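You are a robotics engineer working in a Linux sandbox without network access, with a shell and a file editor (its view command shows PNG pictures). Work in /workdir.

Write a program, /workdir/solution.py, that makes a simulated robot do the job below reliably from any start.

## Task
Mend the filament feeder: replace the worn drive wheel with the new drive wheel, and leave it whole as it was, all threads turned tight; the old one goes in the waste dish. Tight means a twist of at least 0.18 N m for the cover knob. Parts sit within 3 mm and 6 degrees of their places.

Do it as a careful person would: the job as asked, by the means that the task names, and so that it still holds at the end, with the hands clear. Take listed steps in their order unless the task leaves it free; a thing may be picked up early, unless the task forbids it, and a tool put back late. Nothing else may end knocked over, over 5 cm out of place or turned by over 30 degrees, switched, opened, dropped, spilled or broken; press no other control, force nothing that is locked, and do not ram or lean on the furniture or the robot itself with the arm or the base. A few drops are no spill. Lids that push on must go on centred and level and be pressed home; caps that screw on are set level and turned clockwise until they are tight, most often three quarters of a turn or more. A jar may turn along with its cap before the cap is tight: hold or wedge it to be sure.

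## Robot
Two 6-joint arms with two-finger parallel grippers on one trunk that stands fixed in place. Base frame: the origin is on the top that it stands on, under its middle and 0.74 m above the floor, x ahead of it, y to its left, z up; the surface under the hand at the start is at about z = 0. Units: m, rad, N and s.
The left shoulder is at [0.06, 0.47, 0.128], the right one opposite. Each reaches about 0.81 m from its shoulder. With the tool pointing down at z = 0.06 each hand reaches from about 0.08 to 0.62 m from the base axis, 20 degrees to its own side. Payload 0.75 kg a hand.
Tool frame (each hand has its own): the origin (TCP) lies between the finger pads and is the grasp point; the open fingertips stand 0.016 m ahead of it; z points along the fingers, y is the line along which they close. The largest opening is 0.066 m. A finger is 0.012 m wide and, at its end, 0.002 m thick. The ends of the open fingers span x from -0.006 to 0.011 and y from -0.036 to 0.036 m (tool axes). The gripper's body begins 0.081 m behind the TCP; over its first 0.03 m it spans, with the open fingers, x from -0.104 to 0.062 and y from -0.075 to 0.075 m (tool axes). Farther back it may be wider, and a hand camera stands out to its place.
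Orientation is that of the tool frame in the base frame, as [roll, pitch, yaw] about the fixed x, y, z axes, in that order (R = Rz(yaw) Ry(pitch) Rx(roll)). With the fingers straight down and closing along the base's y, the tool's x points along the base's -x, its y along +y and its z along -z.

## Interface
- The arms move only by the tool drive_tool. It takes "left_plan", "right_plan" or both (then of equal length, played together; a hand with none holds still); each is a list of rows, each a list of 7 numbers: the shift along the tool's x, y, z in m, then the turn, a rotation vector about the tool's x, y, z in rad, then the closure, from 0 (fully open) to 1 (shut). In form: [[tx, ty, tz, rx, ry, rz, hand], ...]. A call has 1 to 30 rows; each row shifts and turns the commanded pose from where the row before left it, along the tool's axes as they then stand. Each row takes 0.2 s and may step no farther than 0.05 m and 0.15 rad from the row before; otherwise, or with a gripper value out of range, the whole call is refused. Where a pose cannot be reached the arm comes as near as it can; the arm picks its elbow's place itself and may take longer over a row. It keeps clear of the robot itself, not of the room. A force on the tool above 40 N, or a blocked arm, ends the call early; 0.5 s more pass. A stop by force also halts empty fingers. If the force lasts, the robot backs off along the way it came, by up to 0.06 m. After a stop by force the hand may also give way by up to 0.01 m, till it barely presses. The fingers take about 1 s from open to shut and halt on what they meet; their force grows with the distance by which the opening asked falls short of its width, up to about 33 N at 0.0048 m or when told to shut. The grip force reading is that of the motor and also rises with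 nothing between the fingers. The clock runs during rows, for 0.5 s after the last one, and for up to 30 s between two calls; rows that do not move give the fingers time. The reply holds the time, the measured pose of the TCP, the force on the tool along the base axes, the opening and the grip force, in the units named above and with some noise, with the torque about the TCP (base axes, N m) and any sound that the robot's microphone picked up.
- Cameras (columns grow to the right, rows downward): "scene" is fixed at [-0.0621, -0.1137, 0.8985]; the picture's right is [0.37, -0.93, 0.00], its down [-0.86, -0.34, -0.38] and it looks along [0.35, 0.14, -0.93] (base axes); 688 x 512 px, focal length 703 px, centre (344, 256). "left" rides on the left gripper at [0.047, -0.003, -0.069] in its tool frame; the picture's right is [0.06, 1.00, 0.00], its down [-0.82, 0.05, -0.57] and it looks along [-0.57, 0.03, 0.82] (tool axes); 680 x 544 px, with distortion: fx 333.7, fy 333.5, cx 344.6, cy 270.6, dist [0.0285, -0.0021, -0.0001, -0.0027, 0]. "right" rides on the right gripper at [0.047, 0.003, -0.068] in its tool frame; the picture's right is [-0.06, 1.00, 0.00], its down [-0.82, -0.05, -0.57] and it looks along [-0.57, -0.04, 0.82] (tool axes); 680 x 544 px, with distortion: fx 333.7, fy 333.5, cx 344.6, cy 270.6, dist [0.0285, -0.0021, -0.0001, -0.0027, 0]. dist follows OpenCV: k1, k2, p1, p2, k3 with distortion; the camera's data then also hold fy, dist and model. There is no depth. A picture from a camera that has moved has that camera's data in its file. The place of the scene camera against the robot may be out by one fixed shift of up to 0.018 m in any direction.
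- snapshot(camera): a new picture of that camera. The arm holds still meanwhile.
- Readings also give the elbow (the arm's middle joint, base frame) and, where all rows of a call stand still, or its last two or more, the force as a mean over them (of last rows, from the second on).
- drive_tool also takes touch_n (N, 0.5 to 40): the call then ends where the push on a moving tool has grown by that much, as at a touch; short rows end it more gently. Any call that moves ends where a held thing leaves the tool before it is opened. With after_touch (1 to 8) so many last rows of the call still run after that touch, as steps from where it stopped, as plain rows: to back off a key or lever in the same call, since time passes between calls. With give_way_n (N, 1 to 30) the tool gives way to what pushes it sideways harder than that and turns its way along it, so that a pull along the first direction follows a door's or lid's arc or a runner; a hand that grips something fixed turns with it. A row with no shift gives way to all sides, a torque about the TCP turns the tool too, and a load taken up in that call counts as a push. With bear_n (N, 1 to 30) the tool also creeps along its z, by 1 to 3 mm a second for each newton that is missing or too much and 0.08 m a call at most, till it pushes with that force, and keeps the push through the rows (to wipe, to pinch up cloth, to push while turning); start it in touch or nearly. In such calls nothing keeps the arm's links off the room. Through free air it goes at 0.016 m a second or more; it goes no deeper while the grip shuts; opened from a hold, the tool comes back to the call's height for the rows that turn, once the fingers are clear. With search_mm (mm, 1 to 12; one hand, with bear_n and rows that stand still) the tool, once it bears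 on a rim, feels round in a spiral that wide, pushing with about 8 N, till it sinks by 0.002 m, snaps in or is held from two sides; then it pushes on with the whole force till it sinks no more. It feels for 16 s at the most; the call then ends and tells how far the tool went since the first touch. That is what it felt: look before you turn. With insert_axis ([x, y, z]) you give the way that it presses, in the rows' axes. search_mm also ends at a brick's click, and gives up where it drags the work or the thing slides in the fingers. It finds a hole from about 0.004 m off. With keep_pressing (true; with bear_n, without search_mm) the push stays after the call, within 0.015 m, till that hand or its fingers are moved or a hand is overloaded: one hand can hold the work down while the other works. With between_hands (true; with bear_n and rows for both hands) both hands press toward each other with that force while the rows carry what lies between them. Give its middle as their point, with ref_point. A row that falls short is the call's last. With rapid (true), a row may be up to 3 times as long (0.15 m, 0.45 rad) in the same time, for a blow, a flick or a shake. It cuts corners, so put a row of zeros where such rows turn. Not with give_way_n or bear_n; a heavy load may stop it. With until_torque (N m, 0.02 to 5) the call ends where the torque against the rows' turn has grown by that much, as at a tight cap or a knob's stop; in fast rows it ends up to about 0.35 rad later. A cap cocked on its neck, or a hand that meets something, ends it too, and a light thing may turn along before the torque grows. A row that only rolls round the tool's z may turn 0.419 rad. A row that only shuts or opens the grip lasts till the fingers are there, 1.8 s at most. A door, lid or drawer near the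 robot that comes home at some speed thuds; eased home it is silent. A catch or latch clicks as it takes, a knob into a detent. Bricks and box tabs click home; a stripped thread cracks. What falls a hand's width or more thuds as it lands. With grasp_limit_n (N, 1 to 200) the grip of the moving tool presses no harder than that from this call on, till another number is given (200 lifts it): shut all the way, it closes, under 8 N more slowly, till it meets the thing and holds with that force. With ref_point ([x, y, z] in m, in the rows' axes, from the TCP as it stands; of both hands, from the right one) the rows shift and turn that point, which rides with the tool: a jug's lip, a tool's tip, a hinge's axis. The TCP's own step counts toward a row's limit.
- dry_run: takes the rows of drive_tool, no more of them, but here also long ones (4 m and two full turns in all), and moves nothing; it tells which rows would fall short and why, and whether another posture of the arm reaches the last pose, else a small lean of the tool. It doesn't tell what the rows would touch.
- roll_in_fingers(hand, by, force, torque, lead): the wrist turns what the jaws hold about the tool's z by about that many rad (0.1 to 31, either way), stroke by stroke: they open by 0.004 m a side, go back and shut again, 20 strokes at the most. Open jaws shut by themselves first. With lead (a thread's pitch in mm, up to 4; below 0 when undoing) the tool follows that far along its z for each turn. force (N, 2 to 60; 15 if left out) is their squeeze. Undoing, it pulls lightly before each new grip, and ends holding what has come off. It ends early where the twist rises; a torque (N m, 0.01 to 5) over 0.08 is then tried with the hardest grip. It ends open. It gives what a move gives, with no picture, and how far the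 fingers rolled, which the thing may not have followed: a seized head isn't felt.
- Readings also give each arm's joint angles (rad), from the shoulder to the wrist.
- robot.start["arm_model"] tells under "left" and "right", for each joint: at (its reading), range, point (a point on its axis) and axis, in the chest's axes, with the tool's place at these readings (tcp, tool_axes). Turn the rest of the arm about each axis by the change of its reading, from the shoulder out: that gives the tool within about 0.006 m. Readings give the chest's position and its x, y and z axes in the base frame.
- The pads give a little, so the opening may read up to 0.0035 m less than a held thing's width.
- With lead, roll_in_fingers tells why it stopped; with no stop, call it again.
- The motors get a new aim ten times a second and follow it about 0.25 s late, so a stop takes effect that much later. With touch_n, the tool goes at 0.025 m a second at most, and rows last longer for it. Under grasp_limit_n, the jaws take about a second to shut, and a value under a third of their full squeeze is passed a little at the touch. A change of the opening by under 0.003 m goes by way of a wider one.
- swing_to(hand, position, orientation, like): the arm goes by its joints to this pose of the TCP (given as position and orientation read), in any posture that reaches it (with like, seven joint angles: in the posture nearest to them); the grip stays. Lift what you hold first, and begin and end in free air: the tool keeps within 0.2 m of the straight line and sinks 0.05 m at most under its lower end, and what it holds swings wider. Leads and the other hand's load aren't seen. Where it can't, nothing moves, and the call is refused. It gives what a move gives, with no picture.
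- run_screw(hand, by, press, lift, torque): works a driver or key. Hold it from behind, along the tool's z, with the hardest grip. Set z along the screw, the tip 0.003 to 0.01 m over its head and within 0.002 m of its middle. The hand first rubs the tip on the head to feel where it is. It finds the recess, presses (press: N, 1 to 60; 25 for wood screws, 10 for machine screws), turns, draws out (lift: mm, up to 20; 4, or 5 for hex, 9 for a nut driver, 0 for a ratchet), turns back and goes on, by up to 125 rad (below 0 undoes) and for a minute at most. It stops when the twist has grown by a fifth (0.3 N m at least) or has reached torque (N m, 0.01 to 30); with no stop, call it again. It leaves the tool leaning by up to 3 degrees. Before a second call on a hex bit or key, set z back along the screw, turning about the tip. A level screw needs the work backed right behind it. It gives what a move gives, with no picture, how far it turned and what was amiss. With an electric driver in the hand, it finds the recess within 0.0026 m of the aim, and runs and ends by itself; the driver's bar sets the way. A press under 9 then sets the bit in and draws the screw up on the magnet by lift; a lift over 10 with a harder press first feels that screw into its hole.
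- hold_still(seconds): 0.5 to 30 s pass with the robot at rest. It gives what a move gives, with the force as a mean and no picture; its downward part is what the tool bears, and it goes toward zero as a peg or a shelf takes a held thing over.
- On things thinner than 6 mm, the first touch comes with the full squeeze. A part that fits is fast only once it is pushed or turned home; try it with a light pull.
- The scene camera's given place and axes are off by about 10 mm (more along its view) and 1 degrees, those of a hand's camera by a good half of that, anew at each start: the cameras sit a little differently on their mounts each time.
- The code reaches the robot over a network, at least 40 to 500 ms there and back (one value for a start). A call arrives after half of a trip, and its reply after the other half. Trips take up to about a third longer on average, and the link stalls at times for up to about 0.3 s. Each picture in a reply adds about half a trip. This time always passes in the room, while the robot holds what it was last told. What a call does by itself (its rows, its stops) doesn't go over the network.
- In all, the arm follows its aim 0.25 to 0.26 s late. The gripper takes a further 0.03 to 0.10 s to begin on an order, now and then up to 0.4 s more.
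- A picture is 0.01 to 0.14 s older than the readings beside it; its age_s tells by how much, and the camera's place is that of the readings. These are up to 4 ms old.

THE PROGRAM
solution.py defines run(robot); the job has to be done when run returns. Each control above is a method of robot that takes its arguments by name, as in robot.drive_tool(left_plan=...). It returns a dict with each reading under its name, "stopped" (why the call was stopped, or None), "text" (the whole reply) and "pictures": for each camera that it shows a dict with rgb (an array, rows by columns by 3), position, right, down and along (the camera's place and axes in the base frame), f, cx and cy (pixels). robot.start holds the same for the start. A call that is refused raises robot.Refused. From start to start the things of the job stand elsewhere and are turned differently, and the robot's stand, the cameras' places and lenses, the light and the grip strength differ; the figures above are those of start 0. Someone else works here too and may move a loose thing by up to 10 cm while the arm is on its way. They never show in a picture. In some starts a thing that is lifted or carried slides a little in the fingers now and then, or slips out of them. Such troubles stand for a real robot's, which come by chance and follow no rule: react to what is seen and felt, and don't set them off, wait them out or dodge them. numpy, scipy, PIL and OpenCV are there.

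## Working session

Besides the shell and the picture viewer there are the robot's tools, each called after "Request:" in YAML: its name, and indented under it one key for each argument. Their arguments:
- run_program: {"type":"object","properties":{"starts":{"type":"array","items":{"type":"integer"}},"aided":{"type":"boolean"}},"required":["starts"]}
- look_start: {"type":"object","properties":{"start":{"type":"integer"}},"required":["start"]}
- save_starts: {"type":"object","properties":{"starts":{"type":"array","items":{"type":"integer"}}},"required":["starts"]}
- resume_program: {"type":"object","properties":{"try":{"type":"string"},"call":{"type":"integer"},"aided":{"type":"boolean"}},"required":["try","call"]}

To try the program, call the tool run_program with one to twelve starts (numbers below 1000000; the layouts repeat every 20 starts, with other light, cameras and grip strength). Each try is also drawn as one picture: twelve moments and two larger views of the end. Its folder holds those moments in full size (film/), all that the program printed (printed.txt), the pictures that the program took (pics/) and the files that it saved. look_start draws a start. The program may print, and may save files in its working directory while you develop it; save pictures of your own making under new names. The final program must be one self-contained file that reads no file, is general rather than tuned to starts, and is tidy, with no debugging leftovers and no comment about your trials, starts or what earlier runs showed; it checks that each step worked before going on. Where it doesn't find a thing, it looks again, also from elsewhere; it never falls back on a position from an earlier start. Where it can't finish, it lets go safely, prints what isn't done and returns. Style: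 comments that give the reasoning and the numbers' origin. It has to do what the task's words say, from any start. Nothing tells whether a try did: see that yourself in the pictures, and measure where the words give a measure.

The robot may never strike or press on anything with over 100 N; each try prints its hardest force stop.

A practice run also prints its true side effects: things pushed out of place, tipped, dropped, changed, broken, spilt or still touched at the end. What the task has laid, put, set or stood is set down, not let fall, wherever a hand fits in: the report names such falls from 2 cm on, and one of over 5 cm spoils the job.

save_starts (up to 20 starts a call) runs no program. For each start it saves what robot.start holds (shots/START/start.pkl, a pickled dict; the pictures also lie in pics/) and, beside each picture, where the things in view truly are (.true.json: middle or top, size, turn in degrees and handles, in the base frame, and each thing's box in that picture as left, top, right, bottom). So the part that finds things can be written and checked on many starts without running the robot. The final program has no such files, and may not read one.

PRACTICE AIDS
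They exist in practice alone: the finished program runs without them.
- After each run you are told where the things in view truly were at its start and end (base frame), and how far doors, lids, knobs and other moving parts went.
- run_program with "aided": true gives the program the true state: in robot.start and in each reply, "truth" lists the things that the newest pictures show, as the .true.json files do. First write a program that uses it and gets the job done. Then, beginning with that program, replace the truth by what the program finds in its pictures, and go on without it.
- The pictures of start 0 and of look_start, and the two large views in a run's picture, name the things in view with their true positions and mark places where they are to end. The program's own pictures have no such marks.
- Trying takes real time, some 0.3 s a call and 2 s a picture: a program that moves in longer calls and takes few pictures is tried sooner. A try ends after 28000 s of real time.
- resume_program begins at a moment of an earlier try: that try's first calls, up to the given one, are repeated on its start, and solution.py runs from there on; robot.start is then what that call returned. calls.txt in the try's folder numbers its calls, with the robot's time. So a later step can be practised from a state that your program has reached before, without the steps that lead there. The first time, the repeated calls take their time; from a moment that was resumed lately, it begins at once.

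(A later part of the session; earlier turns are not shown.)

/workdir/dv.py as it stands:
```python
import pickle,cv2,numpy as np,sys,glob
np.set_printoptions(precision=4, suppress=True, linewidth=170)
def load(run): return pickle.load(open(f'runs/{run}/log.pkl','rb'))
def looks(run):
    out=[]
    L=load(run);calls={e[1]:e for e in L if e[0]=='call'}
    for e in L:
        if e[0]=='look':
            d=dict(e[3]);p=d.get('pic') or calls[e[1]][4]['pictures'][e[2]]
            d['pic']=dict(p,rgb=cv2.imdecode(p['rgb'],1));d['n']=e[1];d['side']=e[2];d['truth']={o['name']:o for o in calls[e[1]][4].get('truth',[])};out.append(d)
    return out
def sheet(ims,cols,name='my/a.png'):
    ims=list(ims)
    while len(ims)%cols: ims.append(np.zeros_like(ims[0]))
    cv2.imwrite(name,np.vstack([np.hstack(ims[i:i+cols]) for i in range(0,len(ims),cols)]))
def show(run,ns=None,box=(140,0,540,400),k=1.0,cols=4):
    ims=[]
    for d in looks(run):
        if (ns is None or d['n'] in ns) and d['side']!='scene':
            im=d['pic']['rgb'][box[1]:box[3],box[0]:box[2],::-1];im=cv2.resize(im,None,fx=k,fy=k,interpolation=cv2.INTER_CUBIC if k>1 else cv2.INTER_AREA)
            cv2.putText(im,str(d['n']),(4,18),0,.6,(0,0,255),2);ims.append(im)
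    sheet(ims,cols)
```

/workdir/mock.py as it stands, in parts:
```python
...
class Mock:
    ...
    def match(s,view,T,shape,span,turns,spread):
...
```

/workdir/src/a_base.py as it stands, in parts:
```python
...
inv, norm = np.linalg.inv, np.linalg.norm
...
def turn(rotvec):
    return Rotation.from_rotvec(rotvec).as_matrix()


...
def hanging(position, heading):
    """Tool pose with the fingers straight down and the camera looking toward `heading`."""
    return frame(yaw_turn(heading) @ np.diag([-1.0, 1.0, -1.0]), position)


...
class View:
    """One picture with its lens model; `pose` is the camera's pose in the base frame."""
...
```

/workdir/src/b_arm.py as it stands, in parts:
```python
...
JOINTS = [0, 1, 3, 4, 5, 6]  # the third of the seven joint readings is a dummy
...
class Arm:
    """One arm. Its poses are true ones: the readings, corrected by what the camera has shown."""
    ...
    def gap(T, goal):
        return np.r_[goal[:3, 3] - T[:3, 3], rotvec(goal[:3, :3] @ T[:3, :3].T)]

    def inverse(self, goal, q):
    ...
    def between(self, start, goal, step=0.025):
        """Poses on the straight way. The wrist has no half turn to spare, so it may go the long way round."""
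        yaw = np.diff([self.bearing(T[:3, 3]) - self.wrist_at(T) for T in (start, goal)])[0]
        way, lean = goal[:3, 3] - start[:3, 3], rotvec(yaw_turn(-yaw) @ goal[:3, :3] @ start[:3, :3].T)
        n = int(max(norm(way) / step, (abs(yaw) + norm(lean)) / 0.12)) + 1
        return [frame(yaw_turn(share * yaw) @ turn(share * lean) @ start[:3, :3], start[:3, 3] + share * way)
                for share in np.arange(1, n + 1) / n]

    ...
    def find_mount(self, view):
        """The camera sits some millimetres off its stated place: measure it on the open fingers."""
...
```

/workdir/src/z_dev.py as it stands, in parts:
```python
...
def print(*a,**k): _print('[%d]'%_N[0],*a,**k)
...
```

```bash
cd /workdir && grep -h mount runs/020_*/printed.txt; python3 - <<'EOF'
from dv import *
ims=[]
for s in (103,107,108,111,113,118):
    for d in looks(f'020_start{s}')[:2]:
        im=d['pic']['rgb'][:,:,::-1];im=cv2.resize(im,None,fx=.55,fy=.55,interpolation=cv2.INTER_AREA);cv2.putText(im,f"{s} {d['side']}",(4,18),0,.6,(0,0,255),2);ims.append(im)
sheet(ims,4)
EOF
sed -n '140,200p' runs/020_start107/printed.txt | cut -c1-150; sed -n '205,245p' runs/020_start108/printed.txt | cut -c1-150; sed -n '120,136p' runs/020_start118/printed.txt | cut -c1-150
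```

```text
[2] mount True [-0.    0.    0.01  0.   -0.   -0.  ]
[5] mount True [ 0.01 -0.01 -0.01  0.    0.   -0.  ]
[371]    > stopped in row 3 (right hand): the torque grew by the amount asked; the commanded pose is now the measured one
[385]    > stopped in row 6 (right hand): the torque grew by the amount asked; the commanded pose is now the measured one
[391]    > stopped in row 4 (right hand): the torque grew by the amount asked; the commanded pose is now the measured one
[2] mount True [-0.01  0.    0.   -0.   -0.    0.  ]
[5] mount True [ 0.  0.  0. -0. -0.  0.]
[405]    > stopped in row 3 (right hand): the torque grew by the amount asked; the commanded pose is now the measured one
[426]    > stopped in row 5 (right hand): the torque grew by the amount asked; the commanded pose is now the measured one
[2] mount True [-0. -0. -0.  0. -0. -0.]
[5] mount True [ 0.    0.   -0.01 -0.   -0.   -0.  ]
[535]    > stopped in row 7 (left hand): the torque grew by the amount asked; the commanded pose is now the measured one
[557]    > stopped in row 4 (left hand): the torque grew by the amount asked; the commanded pose is now the measured one
[2] mount True [-0.    0.    0.01 -0.   -0.   -0.  ]
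[5] mount True [ 0.01 -0.   -0.    0.    0.   -0.  ]
[422]    > stopped in row 29 (left hand): the torque grew by the amount asked; the commanded pose is now the measured one
[438]    > stopped in row 4 (left hand): the torque grew by the amount asked; the commanded pose is now the measured one
[2] mount True [-0.    0.    0.01  0.    0.   -0.  ]
[5] mount False [0. 0. 0. 0. 0. 0.]
[476]    > stopped in row 27 (right hand): the torque grew by the amount asked; the commanded pose is now the measured one
[492]    > stopped in row 4 (right hand): the torque grew by the amount asked; the commanded pose is now the measured one
[2] mount True [ 0.01 -0.   -0.01  0.    0.   -0.  ]
[5] mount True [ 0.   -0.01  0.    0.    0.   -0.  ]
[413]    > stopped in row 3 (right hand): the torque grew by the amount asked; the commanded pose is now the measured one
[425]    > stopped in row 4 (right hand): the torque grew by the amount asked; the commanded pose is now the measured one
[230]   feeder False 0.75 [-0.22  0.14 -0.24 -0.   -0.02  0.15]
[230]   offset [-0.06  0.57 20.  ] [-0.59  0.97] -90.2
[238]   in hand new wheel 0.92 [-0.55  0.1  -0.13 -0.76 -2.8   0.12]
[238]   feeder False 0.72 [-0.1   0.09  0.1   0.01  0.   -0.33]
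[238]   offset [-0.43 -0.14  2.11] [ 0.71 -1.35] -90.3
[242]   feeder False 0.85 [ 0.17 -0.18 -0.15  0.02  0.05  0.32]
[242]   seated new wheel 0.99 [-0.04 -0.55  2.34] [-0.07 -0.17] -2.2
[242] TROUBLE the new wheel is not on its seat
[247]   feeder True 0.87 [ 0.15  0.52  0.37 -0.02  0.   -0.46]
[247] STEP cover on the table
[250]   sight cover 1.00 [-0.03 -1.36 -2.12  0.96 -0.24 -0.11]
[256]   sight cover 0.99 [ 1.55  0.35  1.33  0.31 -0.05 -1.  ]
[258]   sight cover 0.99 [ 0.79  0.21  0.03  0.34 -0.09 -0.07]
[260]   sight cover 0.99 [ 0.13 -0.16  0.07  0.43 -0.19 -0.09]
[261]   grasp miss [-0.26  0.27 -0.76 -0.04  0.09  0.09]
[263]   width 0.0511
[263] STEP cover in the hand
[264]    > stopped in row 7 (right hand): the held thing left the tool; the commanded pose is now the measured one
[264] TROUBLE the right arm stopped: stopped in row 7 (right hand): the held thing left the tool; the commanded pose is now the measured one
[266] STEP cover on the table
[270]   sight cover 1.00 [-0.26 -1.36 -1.23  0.21 -0.19 -0.04]
[276]   sight cover 0.99 [ 0.19  0.46  0.68  0.   -0.6  -0.96]
[278]   sight cover 0.99 [ 0.35  0.28 -0.21 -0.01 -0.78 -0.16]
[280]   sight cover 0.99 [ 0.38 -0.2   0.08  0.06 -0.92 -0.13]
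[281]   grasp miss [-0.85 -0.95 -0.01 -0.11 -0.37  0.09]
[283]   width 0.0511
[283] STEP cover in the hand
[289]   in hand cover 0.96 [-0.03 -0.27 -0.13  1.13  0.19  0.17]
[289]   feeder False 0.86 [ 0.65  1.75 -0.78  0.09  0.07 -1.7 ]
[289]   offset [-1.44  0.39 54.34] [0.06 1.33] 1.8
[291]   in hand cover 0.97 [-0.   -0.   -0.   -0.03  0.02  0.01]
[291]   feeder False 0.86 [ 0.11  0.08  0.03  0.09  0.04 -0.14]
[291]   offset [ 0.52  0.1  36.03] [ 0.18 -0.29] 0.1
[293]   in hand cover 0.97 [ 0.01  0.    0.01 -0.01 -0.03 -0.02]
[293]   feeder False 0.85 [0.13 0.43 0.37 0.08 0.05 0.02]
[293]   offset [-0.21  0.5  30.85] [-0.03 -0.08] 0.1
[295]   in hand cover 0.97 [ 0.   -0.   -0.01  0.    0.02  0.01]
[295]   feeder False 0.83 [-0.55  0.04 -0.08  0.13  0.04 -0.13]
[295]   offset [ 0.78 -0.18 29.14] [-0.12 -0.07] 0.1
[301]   in hand cover 0.95 [ 0.01  0.02 -0.    0.04  0.   -0.  ]
[301]   feeder False 0.84 [ 0.27  0.11  0.06  0.09  0.04 -0.07]
[301]   offset [ 2.49 -0.89 21.38] [-0.59  0.56] -0.1
[302]    > the right tool went since the first touch: [0.0004, -0.0034, -0.0204]
[302]    > stopped in row 6 (right hand): it sank and bears again, or is held from two sides; the commanded pose is now the measured one
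[303]   in hand cover 0.93 [ 0.08 -0.    0.04 -0.22  1.29  0.06]
[303]   feeder False 0.82 [ 0.14  0.21  0.68  0.08  0.04 -0.21]
[303]   offset [-0.34  0.18  0.36] [0.02 1.03] -0.0
[307]   feeder False 0.86 [-0.03  0.01 -0.18  0.2  -0.04  0.18]
[307]   seated cover 0.94 [-0.07  0.04  0.13] [ 0.   -0.09] 0.0
[307] STEP knob on the table
[310]   sight knob 0.98 [-0.05 -1.27 -0.6   0.18 -0.19  0.29]
[314]   sight knob 0.97 [ 1.    0.19 -0.42 -0.14 -0.45 -1.08]
[316]   sight knob 0.96 [ 0.25  0.27 -0.37 -0.25 -0.58 -0.04]
[318]   sight knob 0.98 [ 0.13 -0.04 -0.38 -0.49 -0.65 -0.11]
[319]   grasp miss [ 0.31 -0.56 -0.02  0.05  0.14 -0.25]
[321]   width 0.0259
[321] STEP knob in the hand
[325]   in hand knob 0.89 [-0.46 -0.29 -0.57  0.94 -0.87  0.28]
[325]   feeder True 0.86 [-1.23 -0.05  0.05  0.5   0.47  0.54]
[325]   offset [ 1.69  0.01 43.68] [0.   0.29] 125.4
[327]   in hand knob 0.93 [-0.09 -0.08  0.07  0.35 -0.08  0.18]
[361]   sight knob 0.96 [-1.07  0.45 -0.2  -0.2  -0.14 17.46]
[365]   sight knob 0.97 [-0.97 -0.93 -0.12 -0.14  0.09 -0.67]
[367]   sight knob 0.98 [-0.06 -0.09 -0.39 -0.23  0.32 -0.04]
[369]   sight knob 0.98 [-0.05 -0.71  0.13 -0.28  0.36 -0.04]
[370]   grasp miss [ 0.02  0.13 -0.91  0.    0.13  0.05]
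[372]   width 0.0258
[372] STEP knob in the hand
[378]   in hand knob 0.98 [ 0.23 -0.02  0.08  0.9  -0.13  0.26]
[378]   feeder True 0.69 [10.69 -0.81  1.97  5.44 -9.6  -4.18]
[378]   offset [-1.97 16.16 42.26] [ 1.12 10.46] -97.9
[380]   in hand knob 0.99 [ 0.01 -0.03 -0.02  0.11 -0.04  0.02]
[380]   feeder True 0.52 [-0.45  0.73  0.2   1.37  0.16 -0.28]
[380]   feeder True 0.52 [-0.45  0.73  0.2   1.37  0.16 -0.28]
[380] TROUBLE the feeder is not where it was
[384]   in hand knob 0.92 [-0.    0.11  0.07 -0.47  0.31 -0.17]
[384]   feeder True 0.71 [-2.65 -0.14 -0.71  0.29  1.9  -0.06]
[384] STEP knob in the hand
[389]   in hand knob 0.99 [-0.09 -0.07  0.03  0.28 -0.37  0.17]
[389]   feeder True 0.63 [-3.04 -3.03  1.13 -1.29  0.79 -0.25]
[389]   feeder True 0.63 [-3.04 -3.03  1.13 -1.29  0.79 -0.25]
[389] TROUBLE the feeder is not where it was
[393]   in hand knob 0.91 [ 0.06  0.02 -0.04 -0.05  0.37 -0.  ]
[393]   feeder True 0.75 [-4.32 -3.26  3.97 -1.97  2.87  0.14]
[393] STEP knob in the hand
[398]   in hand knob 1.00 [-0.08  0.01  0.05 -0.09 -0.2   0.03]
[398]   feeder True 0.63 [-3.58 -2.37 -1.62 -0.9   1.12 -0.4 ]
[398]   feeder True 0.63 [-3.58 -2.37 -1.62 -0.9   1.12 -0.4 ]
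[398] TROUBLE the feeder is not where it was
[402]   in hand knob 0.38 [-4.15  0.19  8.03 -0.14  2.85  1.2 ]
[402]   feeder True 0.87 [-3.9  -2.49 -1.36 -1.92  2.59 -0.08]
[402] STEP knob in the hand
[407]   in hand knob 0.42 [-4.31  0.34  8.1   0.22  2.38  2.76]
[407]   feeder True 0.87 [-3.46 -1.81 -1.88 -1.74  2.41  0.33]
[407]   offset [ 1.05 -2.41 44.39] [-0.35 -3.45] -103.0
[409]   in hand knob 0.47 [-4.26  0.27  8.01  0.67  2.58  0.08]
[409]   feeder True 0.86 [-0.27 -0.27 -0.09  0.03  0.1  -0.25]
[409]   offset [ 1.26  1.32 31.69] [-0.4   0.04] -101.8
[411]   in hand knob 0.45 [-4.31  0.37  8.15  0.24  2.65  0.8 ]
[411]   feeder False 0.88 [ 0.01  0.1  -0.    0.02 -0.02 -0.1 ]
[411]   offset [-0.59 -0.06 22.89] [ 0.1  -0.11] -102.0
[413]   in hand knob 0.34 [-1.04  0.06  0.93 -0.73 -1.41  1.28]
[194]   set down True [ 0.26 -0.16  0.  ]
[198]   sight worn wheel 0.99 [-0.21 -0.56  4.48 -0.02  0.24  1.05]
[198] STEP new wheel on the table
[202]   sight new wheel 0.67 [ 1.96 -8.21  0.55 -0.03 -0.01  0.12]
[206]   sight new wheel 0.45 [15.1  -3.26  1.31  0.13 -0.19  0.57]
[206] TROUBLE the new wheel is not where it was
[208] STEP new wheel on the table
[211]   sight new wheel 0.49 [-2.37  2.14 -0.09  0.05  0.02  0.29]
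[211]   sight new wheel 0.57 [ 8.68  2.65  0.15 -0.04  0.02  0.17]
[215]   sight new wheel 0.95 [-4.08 -3.46  3.52  0.17 -0.03  0.72]
[219]   sight new wheel 0.97 [ 3.54 -0.75  2.64  0.06  0.29 -0.9 ]
[221]   sight new wheel 0.99 [ 0.74 -0.5   0.79  0.06  0.47 -0.73]
[223]   sight new wheel 0.94 [ 0.34 -0.07  0.18  0.06  0.28 -0.35]
[224]   grasp miss [ 0.15 -0.05  0.27  0.1   0.32 -0.33]
[226]   width 0.0166
[226] STEP new wheel in the hand
[230]   in hand new wheel 0.94 [-0.02  0.21  0.18 -0.41 -0.95  0.  ]
```

View /workdir/my/a.png

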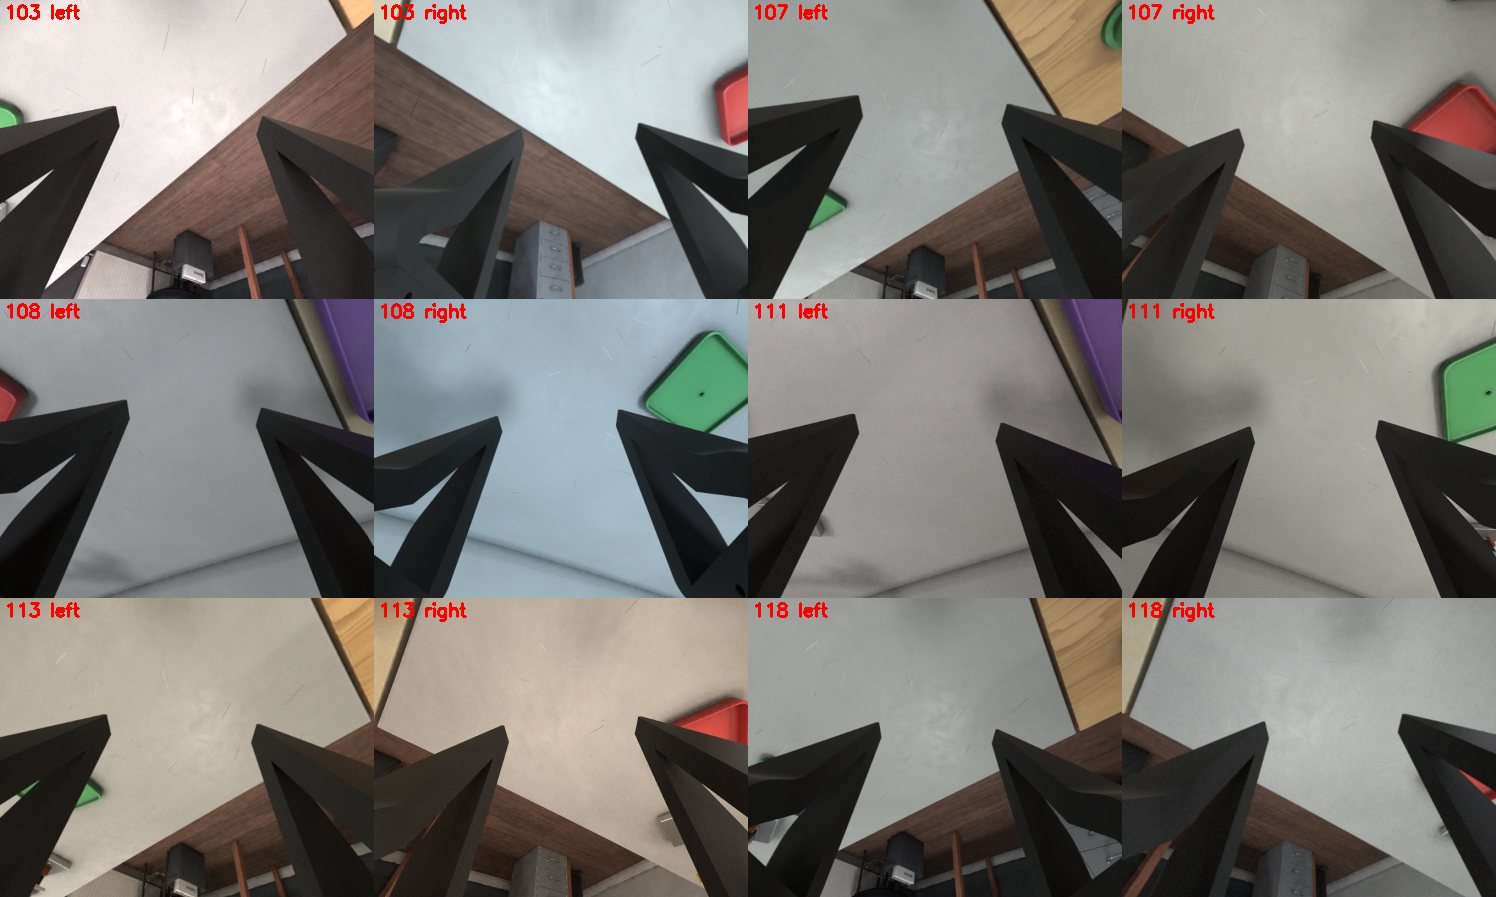

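```bash
cd /workdir && python3 - <<'EOF'
from dv import *
show('020_start108',[378,380,384,389,393,398,402,407,409,411,413,415],box=(0,0,680,544),k=.55,cols=4)
EOF
cp my/a.png my/b.png; python3 - <<'EOF'
import sys;sys.path.insert(0,'/workdir')
from dv import *
show('020_start118',[202,206,211,215,219,221],box=(0,0,680,544),k=.7,cols=3)
for d in looks('020_start118'):
    if d['n'] in(202,206,211,215): print(d['n'],d['pose'][:3,3],{k:v.get('centre') for k,v in d['truth'].items()})
EOF
sed -n '245,275p' runs/020_start108/printed.txt | cut -c1-150; cat tv.py
```

```text
202 [0.2828 0.191  0.1459] {'filament feeder': [0.31, -0.014, 0.05], 'new drive wheel': [0.28, 0.18, 0.014], 'feeder cover': [0.164, -0.011, 0.004], 'cover knob': [0.155, -0.121, 0.007], 'worn drive wheel': [0.262, -0.162, 0.012], 'waste': None, 'spares dish': [0.298, 0.14, 0.007], 'waste dish': [0.263, -0.165, 0.011]}
206 [0.3095 0.0515 0.0605] {'filament feeder': [0.31, -0.014, 0.05], 'new drive wheel': [0.28, 0.18, 0.014], 'feeder cover': [0.164, -0.011, 0.004], 'cover knob': [0.155, -0.121, 0.007], 'worn drive wheel': [0.262, -0.162, 0.012], 'waste': None, 'spares dish': [0.298, 0.14, 0.007], 'waste dish': [0.263, -0.165, 0.011]}
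211 [0.3079 0.0514 0.1507] {'filament feeder': [0.31, -0.014, 0.05], 'new drive wheel': [0.28, 0.18, 0.014], 'feeder cover': [0.164, -0.011, 0.004], 'cover knob': [0.155, -0.121, 0.007], 'worn drive wheel': [0.262, -0.162, 0.012], 'waste': None, 'spares dish': [0.298, 0.14, 0.007], 'waste dish': [0.263, -0.165, 0.011]}
215 [0.285  0.1944 0.143 ] {'filament feeder': [0.31, -0.014, 0.05], 'new drive wheel': [0.28, 0.18, 0.014], 'feeder cover': [0.164, -0.011, 0.004], 'cover knob': [0.155, -0.121, 0.007], 'worn drive wheel': [0.262, -0.162, 0.012], 'waste': None, 'spares dish': [0.298, 0.14, 0.007], 'waste dish': [0.263, -0.165, 0.011]}
[413]   in hand knob 0.34 [-1.04  0.06  0.93 -0.73 -1.41  1.28]
[413]   feeder False 0.86 [-0.02  0.11  0.21  0.01 -0.03  0.01]
[413]   offset [ 0.97  0.21 19.78] [ 0.34 -0.25] -102.1
[421]   in hand knob 0.45 [-4.54  0.45  8.27  0.56  1.28 -1.08]
[421]   feeder False 0.91 [-0.13  0.06 -0.06  0.01 -0.03 -0.36]
[421]   offset [ 0.27 -0.52  6.03] [0.35 0.34] -101.8
[427]   feeder False 0.90 [ 0.26  0.14 -0.16  0.02 -0.03  0.1 ]
[427]   seated knob 1.00 [-0.01 -0.5   5.9 ] [ 0.05 -0.19] 24.8
[428]   centred [-0.9  -0.04 -0.36  0.04  0.01  0.16]
[433]   feeder False 0.90 [-1.8  -0.4   0.39 -0.1   0.   -1.76]
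[433]   seated knob 0.97 [ 0.01 -0.5   5.57] [-0.12 -0.18] 26.7
[433]   centred [ 0.27  0.4   0.38  0.16 -0.12 -0.56]
[438]   feeder False 0.91 [-0.49  0.25 -0.11 -0.05  0.02 -0.4 ]
[438]   seated knob 0.98 [-0.09 -0.59  5.31] [-0.09 -0.09] 27.2
[438]   centred [ 0.52 -0.14  1.55  0.04 -0.09 -0.92]
[443]   feeder False 0.89 [-0.5   0.03  0.07 -0.08  0.05 -0.53]
[443]   seated knob 0.98 [-0.04 -0.54  5.02] [-0.1 -0.2] 29.0
[444]   centred [-0.76  0.15  1.37 -0.06  0.01 -0.08]
[449]   feeder False 0.90 [-0.4  -0.11  0.03 -0.02  0.06 -0.16]
[449]   seated knob 1.00 [-0.05 -0.57  4.68] [-0.01 -0.2 ] 28.9
[450]   centred [-0.81 -0.51 -0.02  0.05  0.05 -0.11]
[455]   feeder False 0.89 [ 0.11  0.09 -0.07 -0.03  0.04  0.1 ]
[455]   seated knob 1.00 [-0.11 -0.54  4.39] [ 0.09 -0.43] 29.2
[456]   centred [ 0.01 -0.82 -0.86  0.23  0.25  0.23]
[461]   feeder False 0.89 [-0.48 -0.19 -0.01 -0.08  0.04 -0.39]
[461]   seated knob 1.00 [-0.04 -0.58  4.13] [-0.03 -0.25] 30.9
[461]   centred [ 0.11 -0.57 -0.08  0.09  0.15 -1.01]
[466]   feeder False 0.91 [-0.28  0.05  0.04 -0.04  0.03 -0.25]
[466]   seated knob 1.00 [-0.05 -0.39  3.81] [ 0.02 -0.32] 31.4
[466]   centred [ 0.99  0.54  0.9   0.22  0.25 -1.23]
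[471]   feeder False 0.91 [-1.22  0.07  0.04 -0.    0.03 -1.02]
from dv import *
import time
for f in('a_base','b_arm','c_things','d_job'):exec(open(f'src/{f}.py').read())
def draw(v,T,shape,k=1.2,box=(0,0,680,544),im=None):
    im=v.img.clip(0,255).astype(np.uint8)[...,::-1].copy();im[v.clear==0,0]=120
    im=cv2.resize(im[box[1]:box[3],box[0]:box[2]],None,fx=k,fy=k,interpolation=cv2.INTER_CUBIC)
    E=seen_edges(shape,T);found,across,strength=seek_edges(v,T,E,2);P=v.pixel(apply(T,E[:,:3]))
    ok=(strength>5)&(np.abs(((P-found)*across).sum(1))<1)
    for p,o in zip(P,ok):
        cv2.circle(im,tuple(np.round(((p-box[:2]+.5)*k-.5)*16).astype(int)),14,(0,200,0) if o else (0,0,255),-1,cv2.LINE_AA,4)
    return im
def view(d,mask=True):
    v=View(d['pic'])
    if mask:
        for s in(-1,1):v.block_out(apply(inv(d['mount']),finger_corners(d['width'],s)))
    return v
def true_pose(run,n,name):
    o=None
    for e in load(run):
        if e[0]=='call' and e[1]<=n:
            for t in e[4].get('truth',[]):
                if t['name']==name:o=t
    return standing((*o['centre'][:2],o['foot_top_z'][0]),np.radians(o['yaw']))
B=feeder_shape();SH=dict(o=B,w=B+wheel_shape(8.85,60.3),wc=B+wheel_shape(8.85,60.3)+cover_shape(78));SH['wck']=SH['wc']+[cylinder(*STUD,(86,105),14.5,drawn=False)]
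U=[1e3,1e3,1e3,57.3,57.3,57.3]
```

View /workdir/my/b.png

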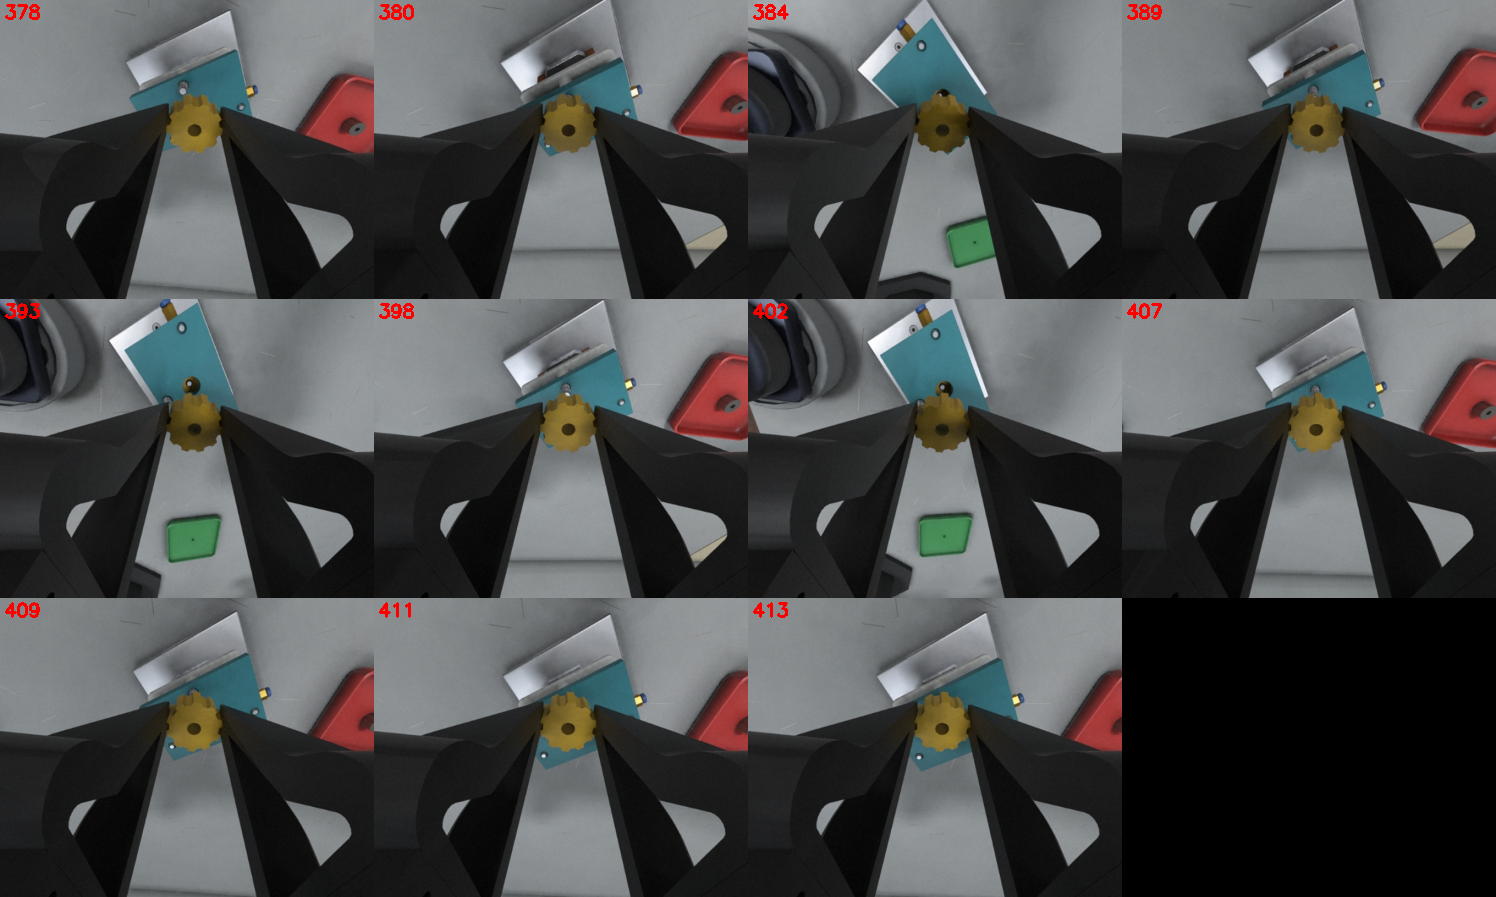

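View /workdir/my/a.png

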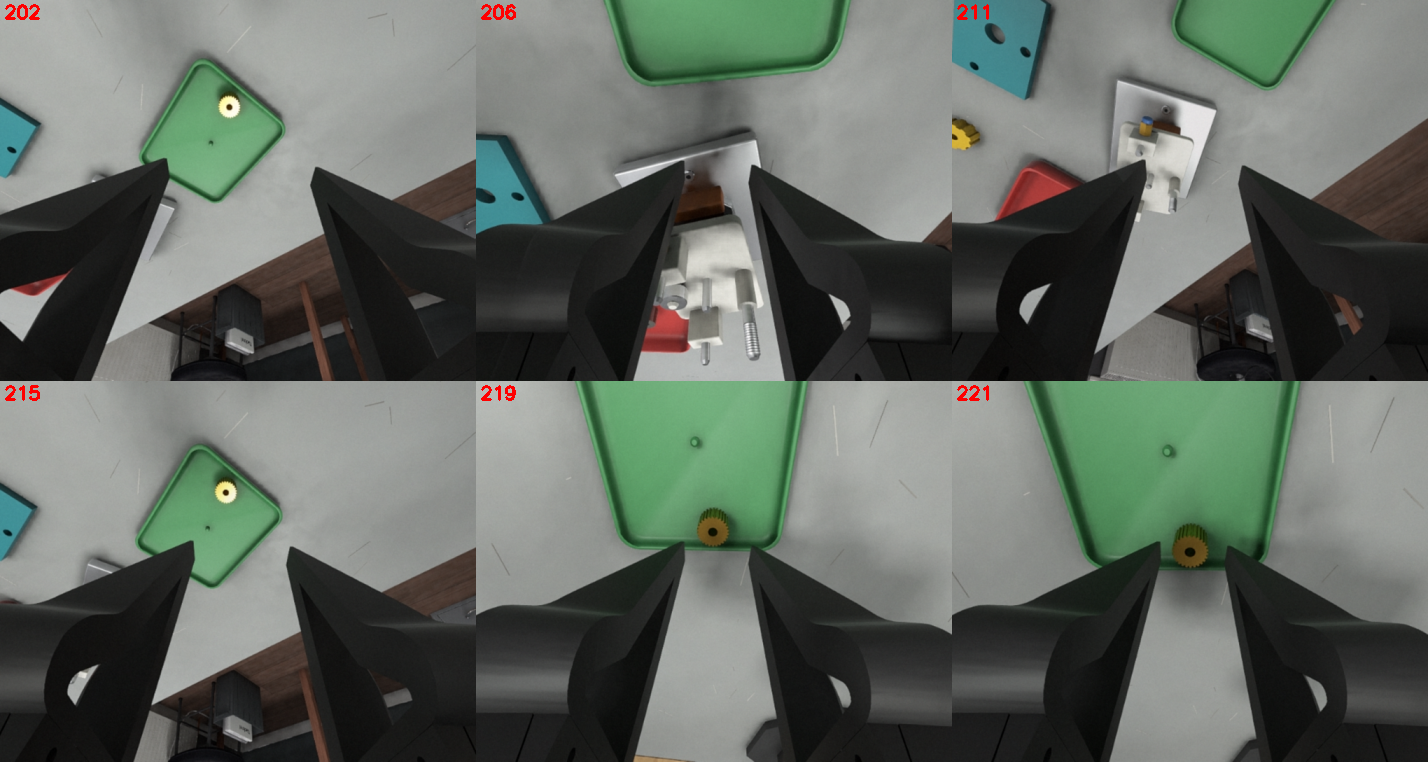

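```bash
cd /workdir && python3 - <<'EOF'
import re,glob,collections,numpy as np
from dv import *
D=collections.defaultdict(list)
for f in sorted(glob.glob('runs/020_*/printed.txt')):
    for l in open(f):
        m=re.match(r'\[(\d+)\]\s+(sight|in hand|seated|feeder) ([a-zA-Z ]+?) (\d\.\d\d) ',l)
        if m:D[m[2]+' '+m[3]].append(float(m[4]))
for k,v in D.items():print(k,len(v),sorted(v)[:14],np.median(v))
for e in load('020_start107'):
    if e[0]=='call' and 228<=e[1]<=310 and e[2]=='snapshot':
        print(e[1],[(t['centre'],t.get('foot_top_z')) for t in e[4].get('truth',[]) if t['name']=='new drive wheel'],e[4].get('time_s'))
L=[e for e in load('020_start107') if e[0]=='call' and 229<=e[1]<=241 and e[2]!='snapshot']
for e in L:print(e[1],e[4]['right_position'],e[4]['right_force'],e[4]['right_gripper_width'])
show('020_start108',[393,398,402,407],box=(240,140,460,320),k=1.7,cols=4)
EOF
grep -h "seated new wheel\|seated cover" runs/020_*/printed.txt; grep -B2 "seated new wheel" runs/020_*/printed.txt | grep offset
```

```text
feeder True 89 [0.37, 0.37, 0.45, 0.46, 0.51, 0.52, 0.52, 0.53, 0.63, 0.63, 0.63, 0.63, 0.69, 0.71] 0.85
seated knob 222 [0.79, 0.9, 0.93, 0.93, 0.93, 0.93, 0.94, 0.94, 0.94, 0.94, 0.94, 0.94, 0.94, 0.94] 0.98
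feeder False 382 [0.16, 0.18, 0.18, 0.24, 0.25, 0.32, 0.53, 0.56, 0.66, 0.67, 0.69, 0.69, 0.71, 0.72] 0.84
in hand knob 69 [0.34, 0.38, 0.4, 0.42, 0.42, 0.42, 0.42, 0.43, 0.45, 0.45, 0.45, 0.46, 0.47, 0.47] 0.94
sight knob 30 [0.96, 0.96, 0.96, 0.96, 0.97, 0.97, 0.98, 0.98, 0.98, 0.98, 0.98, 0.98, 0.98, 0.98] 0.98
in hand cover 55 [0.92, 0.92, 0.93, 0.93, 0.94, 0.94, 0.94, 0.94, 0.94, 0.94, 0.94, 0.94, 0.94, 0.94] 0.95
sight cover 34 [0.92, 0.93, 0.94, 0.96, 0.96, 0.97, 0.97, 0.97, 0.98, 0.98, 0.98, 0.98, 0.99, 0.99] 0.99
in hand worn wheel 32 [0.76, 0.81, 0.83, 0.87, 0.87, 0.89, 0.89, 0.9, 0.9, 0.91, 0.91, 0.91, 0.93, 0.93] 0.94
sight waste dish 6 [0.76, 0.82, 0.88, 0.88, 0.88, 0.93] 0.88
sight worn wheel 6 [0.99, 0.99, 1.0, 1.0, 1.0, 1.0] 1.0
sight new wheel 38 [0.45, 0.49, 0.57, 0.67, 0.85, 0.89, 0.91, 0.94, 0.94, 0.94, 0.95, 0.95, 0.95, 0.96] 0.97
in hand new wheel 42 [0.78, 0.86, 0.86, 0.87, 0.87, 0.89, 0.89, 0.89, 0.9, 0.9, 0.9, 0.9, 0.9, 0.91] 0.94
seated new wheel 6 [0.91, 0.93, 0.95, 0.95, 0.99, 0.99] 0.95
seated cover 6 [0.9, 0.92, 0.94, 0.94, 0.95, 0.97] 0.94
seated worn wheel 1 [0.94] 0.94
228 [([0.217, -0.015, 0.093], [0.085, 0.101])] None
230 [([0.216, -0.015, 0.085], [0.077, 0.093])] None
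238 [([0.217, -0.014, 0.068], [0.06, 0.076])] None
242 [([0.217, -0.014, 0.068], [0.06, 0.075])] None
247 [([0.217, -0.014, 0.068], [0.06, 0.075])] None
250 [([0.217, -0.014, 0.068], [0.06, 0.075])] None
256 [([0.217, -0.014, 0.068], [0.06, 0.075])] None
258 [([0.217, -0.014, 0.068], [0.06, 0.075])] None
260 [([0.217, -0.014, 0.068], [0.06, 0.075])] None
262 [([0.217, -0.014, 0.068], [0.06, 0.075])] None
270 [([0.217, -0.014, 0.068], [0.06, 0.075])] None
276 [([0.217, -0.014, 0.068], [0.06, 0.075])] None
278 [([0.217, -0.014, 0.068], [0.06, 0.075])] None
280 [([0.217, -0.014, 0.068], [0.06, 0.075])] None
282 [([0.217, -0.014, 0.068], [0.06, 0.075])] None
289 [([0.217, -0.014, 0.068], [0.06, 0.075])] None
291 [([0.217, -0.014, 0.068], [0.06, 0.075])] None
293 [([0.217, -0.014, 0.068], [0.06, 0.075])] None
295 [([0.217, -0.014, 0.068], [0.06, 0.075])] None
301 [([0.217, -0.014, 0.068], [0.06, 0.075])] None
303 [([0.217, -0.014, 0.068], [0.06, 0.075])] None
307 [([0.217, -0.014, 0.068], [0.06, 0.075])] None
310 [([0.217, -0.014, 0.068], [0.06, 0.075])] None
229 [0.2996, -0.4699, 0.1618] [-1.1, 0.9, -0.4] 0.0299
231 [0.2996, -0.4699, 0.1618] [-1.0, 0.8, 0.3] 0.0299
232 [0.2996, -0.4699, 0.1618] [-1.2, 0.7, 0.9] 0.0299
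233 [0.2996, -0.4699, 0.1618] [-1.7, -0.1, -0.7] 0.0299
234 [0.2996, -0.4699, 0.1618] [-1.4, 0.6, 0.1] 0.0299
235 [0.2996, -0.4699, 0.1617] [-1.0, 0.3, -0.2] 0.0299
236 [0.2996, -0.4699, 0.1617] [-0.8, 0.6, -0.6] 0.0299
237 [0.2996, -0.4698, 0.1617] [-1.4, 0.3, 0.5] 0.0299
239 [0.2996, -0.4699, 0.1617] [-1.0, -0.3, 0.0] 0.0299
240 [0.2996, -0.4699, 0.1616] [-1.3, 0.3, -0.1] 0.0299
241 [0.2996, -0.4698, 0.1616] [-1.8, 0.0, 1.0] 0.0299
[231]   seated new wheel 0.95 [-0.08  0.    0.59] [0.05 0.11] 2.3
[270]   seated cover 0.95 [ 0.05  0.01 -0.04] [0.05 0.22] -0.1
[242]   seated new wheel 0.99 [-0.04 -0.55  2.34] [-0.07 -0.17] -2.2
[307]   seated cover 0.94 [-0.07  0.04  0.13] [ 0.   -0.09] 0.0
[313]   seated new wheel 0.91 [-0.13 -0.52  1.67] [-0.22  0.05] 0.0
[355]   seated cover 0.92 [-0.01  0.05 -0.01] [0.09 0.27] 0.1
[282]   seated new wheel 0.93 [ 0.51 -0.18 -0.16] [-0.06  0.22] 0.4
[322]   seated cover 0.94 [ 0.57  0.04 -0.25] [-0.02  0.04] 0.2
[303]   seated new wheel 0.99 [ 0.33 -0.07  0.75] [-0.59 -0.01] -0.2
[344]   seated cover 0.90 [ 0.42  0.13 -0.47] [-0.24  0.05] -0.3
[256]   seated new wheel 0.95 [-0.28  0.7   1.39] [0.19 0.15] -0.5
[295]   seated cover 0.97 [ 0.   -0.05  0.05] [0.08 0.59] -0.0
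runs/020_start103/printed.txt-[227]   offset [-0.3  -1.92 -1.35] [0.91 2.59] 54.5
runs/020_start107/printed.txt-[238]   offset [-0.43 -0.14  2.11] [ 0.71 -1.35] -90.3
runs/020_start108/printed.txt-[309]   offset [-0.13  1.46 -0.67] [ 0.65 -1.4 ] 89.8
runs/020_start111/printed.txt-[278]   offset [-0.06  0.48  1.29] [1.21 0.74] 102.0
runs/020_start113/printed.txt-[299]   offset [0.53 0.09 2.51] [-0.93  2.46] -104.5
runs/020_start118/printed.txt-[252]   offset [-0.15  0.11  0.68] [-0.17  1.4 ] -137.8
```

View /workdir/my/a.png

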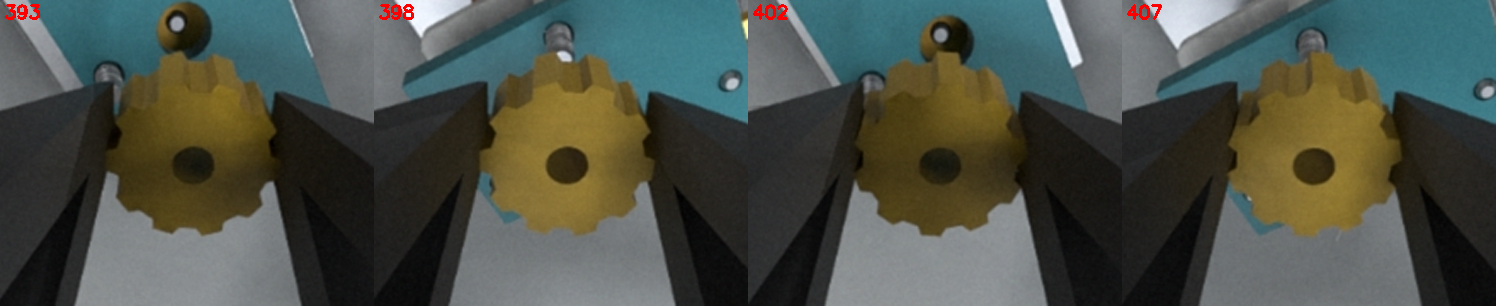

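```bash
cd /workdir && ls -l --time-style=full-iso runs/020_*/printed.txt | awk '{print $7,$9}'; cat > /tmp/m.py <<'EOF'
import sys;sys.path.insert(0,'/workdir')
from dv import *
import time
for f in('a_base','b_arm','c_things','d_job'):exec(open(f'src/{f}.py').read())
class R: pass
for s in (103,107,108,111,113,118):
    L=load(f'020_start{s}');st=dict(L[0][1]);st['pictures']={k:dict(p,rgb=cv2.imdecode(p['rgb'],1)) for k,p in st['pictures'].items()}
    r=R();r.start=st
    for d in looks(f'020_start{s}')[:2]:
        a=Arm(r,d['side']);fe=fit_edges;out=[]
        def spy(*x):
            o=fe(*x);out.append(o);return o
        fit_edges=spy
        for pic in (d['pic'],st['pictures'][d['side']]):
            a.find_mount(View(pic))
        fit_edges=fe
        print(s,d['side'],[(round(o[1],2),(a.gap(a.stated_mount,inv(o[0]))[:3]*1000).round(1)) for o in out])
EOF
python3 /tmp/m.py
```

```text
22:21:45.957569270 runs/020_start103/printed.txt
22:21:25.849570173 runs/020_start107/printed.txt
22:25:38.025558848 runs/020_start108/printed.txt
22:22:19.109567781 runs/020_start111/printed.txt
22:23:24.817564830 runs/020_start113/printed.txt
22:20:39.505572254 runs/020_start118/printed.txt
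103 left [(np.float64(1.0), array([-4.9,  1.2,  6.9])), (np.float64(0.49), array([-4.2,  1. ,  7. ]))]
103 right [(np.float64(0.92), array([11.3, -8.6, -8.5])), (np.float64(0.8), array([11.3, -8.5, -8.6]))]
107 left [(np.float64(1.0), array([-8.7,  2.6,  5. ])), (np.float64(0.99), array([-8.7,  2.6,  5. ]))]
107 right [(np.float64(0.96), array([2.9, 2.7, 3. ])), (np.float64(0.96), array([2.9, 2.7, 3. ]))]
108 left [(np.float64(1.0), array([-4.1, -2.1, -1.4])), (np.float64(1.0), array([-4.1, -2.1, -1.4]))]
108 right [(np.float64(0.97), array([ 3.2,  3. , -9.8])), (np.float64(0.97), array([ 3.2,  3. , -9.8]))]
111 left [(np.float64(1.0), array([-0.7,  3.8,  8.7])), (np.float64(1.0), array([-0.7,  3.8,  8.7]))]
111 right [(np.float64(1.0), array([ 5.2, -1.3, -1.3])), (np.float64(1.0), array([ 5.2, -1.3, -1.3]))]
113 left [(np.float64(0.99), array([-2.5,  4. , 11.2])), (np.float64(0.99), array([-2.5,  4. , 11.2]))]
113 right [(np.float64(0.68), array([ 3. , -3.9,  1.7])), (np.float64(0.68), array([ 3. , -3.9,  1.7]))]
118 left [(np.float64(0.98), array([11.8, -0.5, -7.2])), (np.float64(0.99), array([11.8, -0.5, -7.2]))]
118 right [(np.float64(0.86), array([  1.4, -10.7,   3.2])), (np.float64(0.86), array([  1.4, -10.6,   3.3]))]
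```

```bash
cd /workdir && cat > /tmp/m.py <<'EOF'
import sys;sys.path.insert(0,'/workdir')
from dv import *
for f in('a_base','b_arm','c_things','d_job'):exec(open(f'src/{f}.py').read())
class R: pass
L=load(f'020_start103');st=dict(L[0][1]);st['pictures']={k:dict(p,rgb=cv2.imdecode(p['rgb'],1)) for k,p in st['pictures'].items()}
r=R();r.start=st
for side in('left','right'):
    m=st['arm_model'][side];print(side,np.array(m['range'])[JOINTS].tolist(),np.array(m['at'])[JOINTS])
a=Arm(r,'left');print(a.pivots,a.axes)
def ik(goal):
    q=a.q
    for T in a.between(a.reading,goal):q=a.inverse(T,q)
    return q
for span in(.25,.35,.45,.52,.56,.6,.64):
    for z in(.02,.09,.15):
        out=[]
        for name,rv in(('down',(0,0,0)),('out',(0,-.52,0)),('in',(0,.52,0)),('side',(.52,0,0))):
            T=hanging(a.shoulder*[1,1,0]+[span,0,z],0);T[:3,:3]=turn(rv)@T[:3,:3]
            try:out.append((name,ik(T)[1:5].round(2).tolist()))
            except Trouble:out.append((name,None))
        print(span,z,out)
EOF
python3 /tmp/m.py
```

```text
left [[-3.05433, 3.05433], [-1.81514, 1.22173], [0.03491, 3.10669], [-3.05433, 3.05433], [-1.8326, 2.19911], [-3.05433, 3.05433]] [ 0.9234  0.3939  1.0161 -0.0005  1.7446  0.9208]
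right [[-3.05433, 3.05433], [-1.81514, 1.22173], [0.03491, 3.10669], [-3.05433, 3.05433], [-1.8326, 2.19911], [-3.05433, 3.05433]] [ 0.8798  0.1461  1.3762 -0.001   1.6312  0.8784]
[[0.0601 0.47   0.08  ]
 [0.0601 0.47   0.128 ]
 [0.1627 0.3343 0.3822]
 [0.2818 0.1768 0.4142]
 [0.3413 0.0981 0.4302]
 [0.3405 0.0992 0.3255]] [[ 0.      0.     -1.    ]
 [ 0.7976  0.6031  0.    ]
 [ 0.7976  0.6031  0.    ]
 [-0.5954  0.7873 -0.1601]
 [ 0.7976  0.6032  0.0005]
 [ 0.0075 -0.0107  0.9999]]
0.25 0.02 [('down', [-0.07, 2.43, -0.0, 0.79]), ('out', [-0.3, 2.79, 0.0, 0.13]), ('in', [0.26, 2.08, -0.0, 1.32]), ('side', [0.06, 2.39, -0.59, 0.99])]
0.25 0.09 [('down', [-0.24, 2.31, -0.0, 1.07]), ('out', [-0.56, 2.66, 0.0, 0.53]), ('in', [0.11, 2.0, -0.0, 1.54]), ('side', [-0.12, 2.3, -0.51, 1.22])]
0.25 0.15 [('down', [-0.32, 2.17, -0.0, 1.3]), ('out', [-0.67, 2.5, 0.0, 0.79]), ('in', [0.03, 1.89, -0.0, 1.74]), ('side', [-0.23, 2.18, -0.49, 1.42])]
0.35 0.02 [('down', [0.2, 2.06, -0.0, 0.88]), ('out', [0.01, 2.45, 0.0, 0.16]), ('in', [0.52, 1.64, -0.0, 1.5]), ('side', [0.3, 2.03, -0.58, 1.06])]
0.35 0.09 [('down', [0.07, 1.96, -0.0, 1.11]), ('out', [-0.18, 2.36, 0.0, 0.45]), ('in', [0.41, 1.57, -0.0, 1.69]), ('side', [0.16, 1.95, -0.53, 1.24])]
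0.35 0.15 [('down', [0.0, 1.83, -0.0, 1.31]), ('out', [-0.29, 2.23, 0.0, 0.68]), ('in', [0.34, 1.45, -0.0, 1.87]), ('side', [0.07, 1.84, -0.51, 1.41])]
0.45 0.02 [('down', [0.47, 1.62, -0.0, 1.05]), ('out', [0.26, 2.08, 0.0, 0.28]), ('in', [0.84, 1.04, -0.0, 1.79]), ('side', [0.55, 1.59, -0.55, 1.19])]
0.45 0.09 [('down', [0.38, 1.52, -0.0, 1.25]), ('out', [0.12, 2.0, 0.0, 0.51]), ('in', [0.77, 0.93, -0.0, 1.96]), ('side', [0.44, 1.51, -0.52, 1.35])]
0.45 0.15 [('down', [0.33, 1.39, -0.0, 1.43]), ('out', [0.03, 1.89, 0.0, 0.7]), ('in', [0.76, 0.75, -0.0, 2.15]), ('side', [0.38, 1.39, -0.51, 1.5])]
0.52 0.02 [('down', [0.69, 1.22, -0.0, 1.23]), ('out', [0.44, 1.78, 0.0, 0.4]), ('in', None), ('side', [0.76, 1.18, -0.53, 1.34])]
0.52 0.09 [('down', [0.62, 1.1, -0.0, 1.41]), ('out', [0.32, 1.7, 0.0, 0.6]), ('in', None), ('side', [0.68, 1.09, -0.51, 1.49])]
0.52 0.15 [('down', [0.61, 0.93, -0.0, 1.6]), ('out', [0.25, 1.59, 0.0, 0.78]), ('in', None), ('side', [0.65, 0.94, -0.51, 1.64])]
0.56 0.02 [('down', [0.86, 0.91, -0.0, 1.37]), ('out', [0.55, 1.59, 0.0, 0.49]), ('in', None), ('side', [0.93, 0.86, -0.51, 1.46])]
0.56 0.09 [('down', [0.82, 0.75, -0.0, 1.57]), ('out', [0.44, 1.51, 0.0, 0.67]), ('in', None), ('side', [0.88, 0.73, -0.51, 1.63])]
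0.56 0.15 [('down', [0.89, 0.41, -0.0, 1.84]), ('out', [0.38, 1.39, 0.0, 0.85]), ('in', None), ('side', [0.92, 0.44, -0.53, 1.84])]
0.6 0.02 [('down', None), ('out', [0.67, 1.37, 0.0, 0.59]), ('in', None), ('side', None)]
0.6 0.09 [('down', None), ('out', [0.57, 1.28, 0.0, 0.77]), ('in', None), ('side', None)]
0.6 0.15 [('down', None), ('out', [0.53, 1.15, 0.0, 0.94]), ('in', None), ('side', None)]
0.64 0.02 [('down', None), ('out', [0.81, 1.1, 0.0, 0.71]), ('in', None), ('side', None)]
0.64 0.09 [('down', None), ('out', [0.73, 1.0, 0.0, 0.89]), ('in', None), ('side', None)]
0.64 0.15 [('down', None), ('out', [0.71, 0.84, 0.0, 1.07]), ('in', None), ('side', None)]
```

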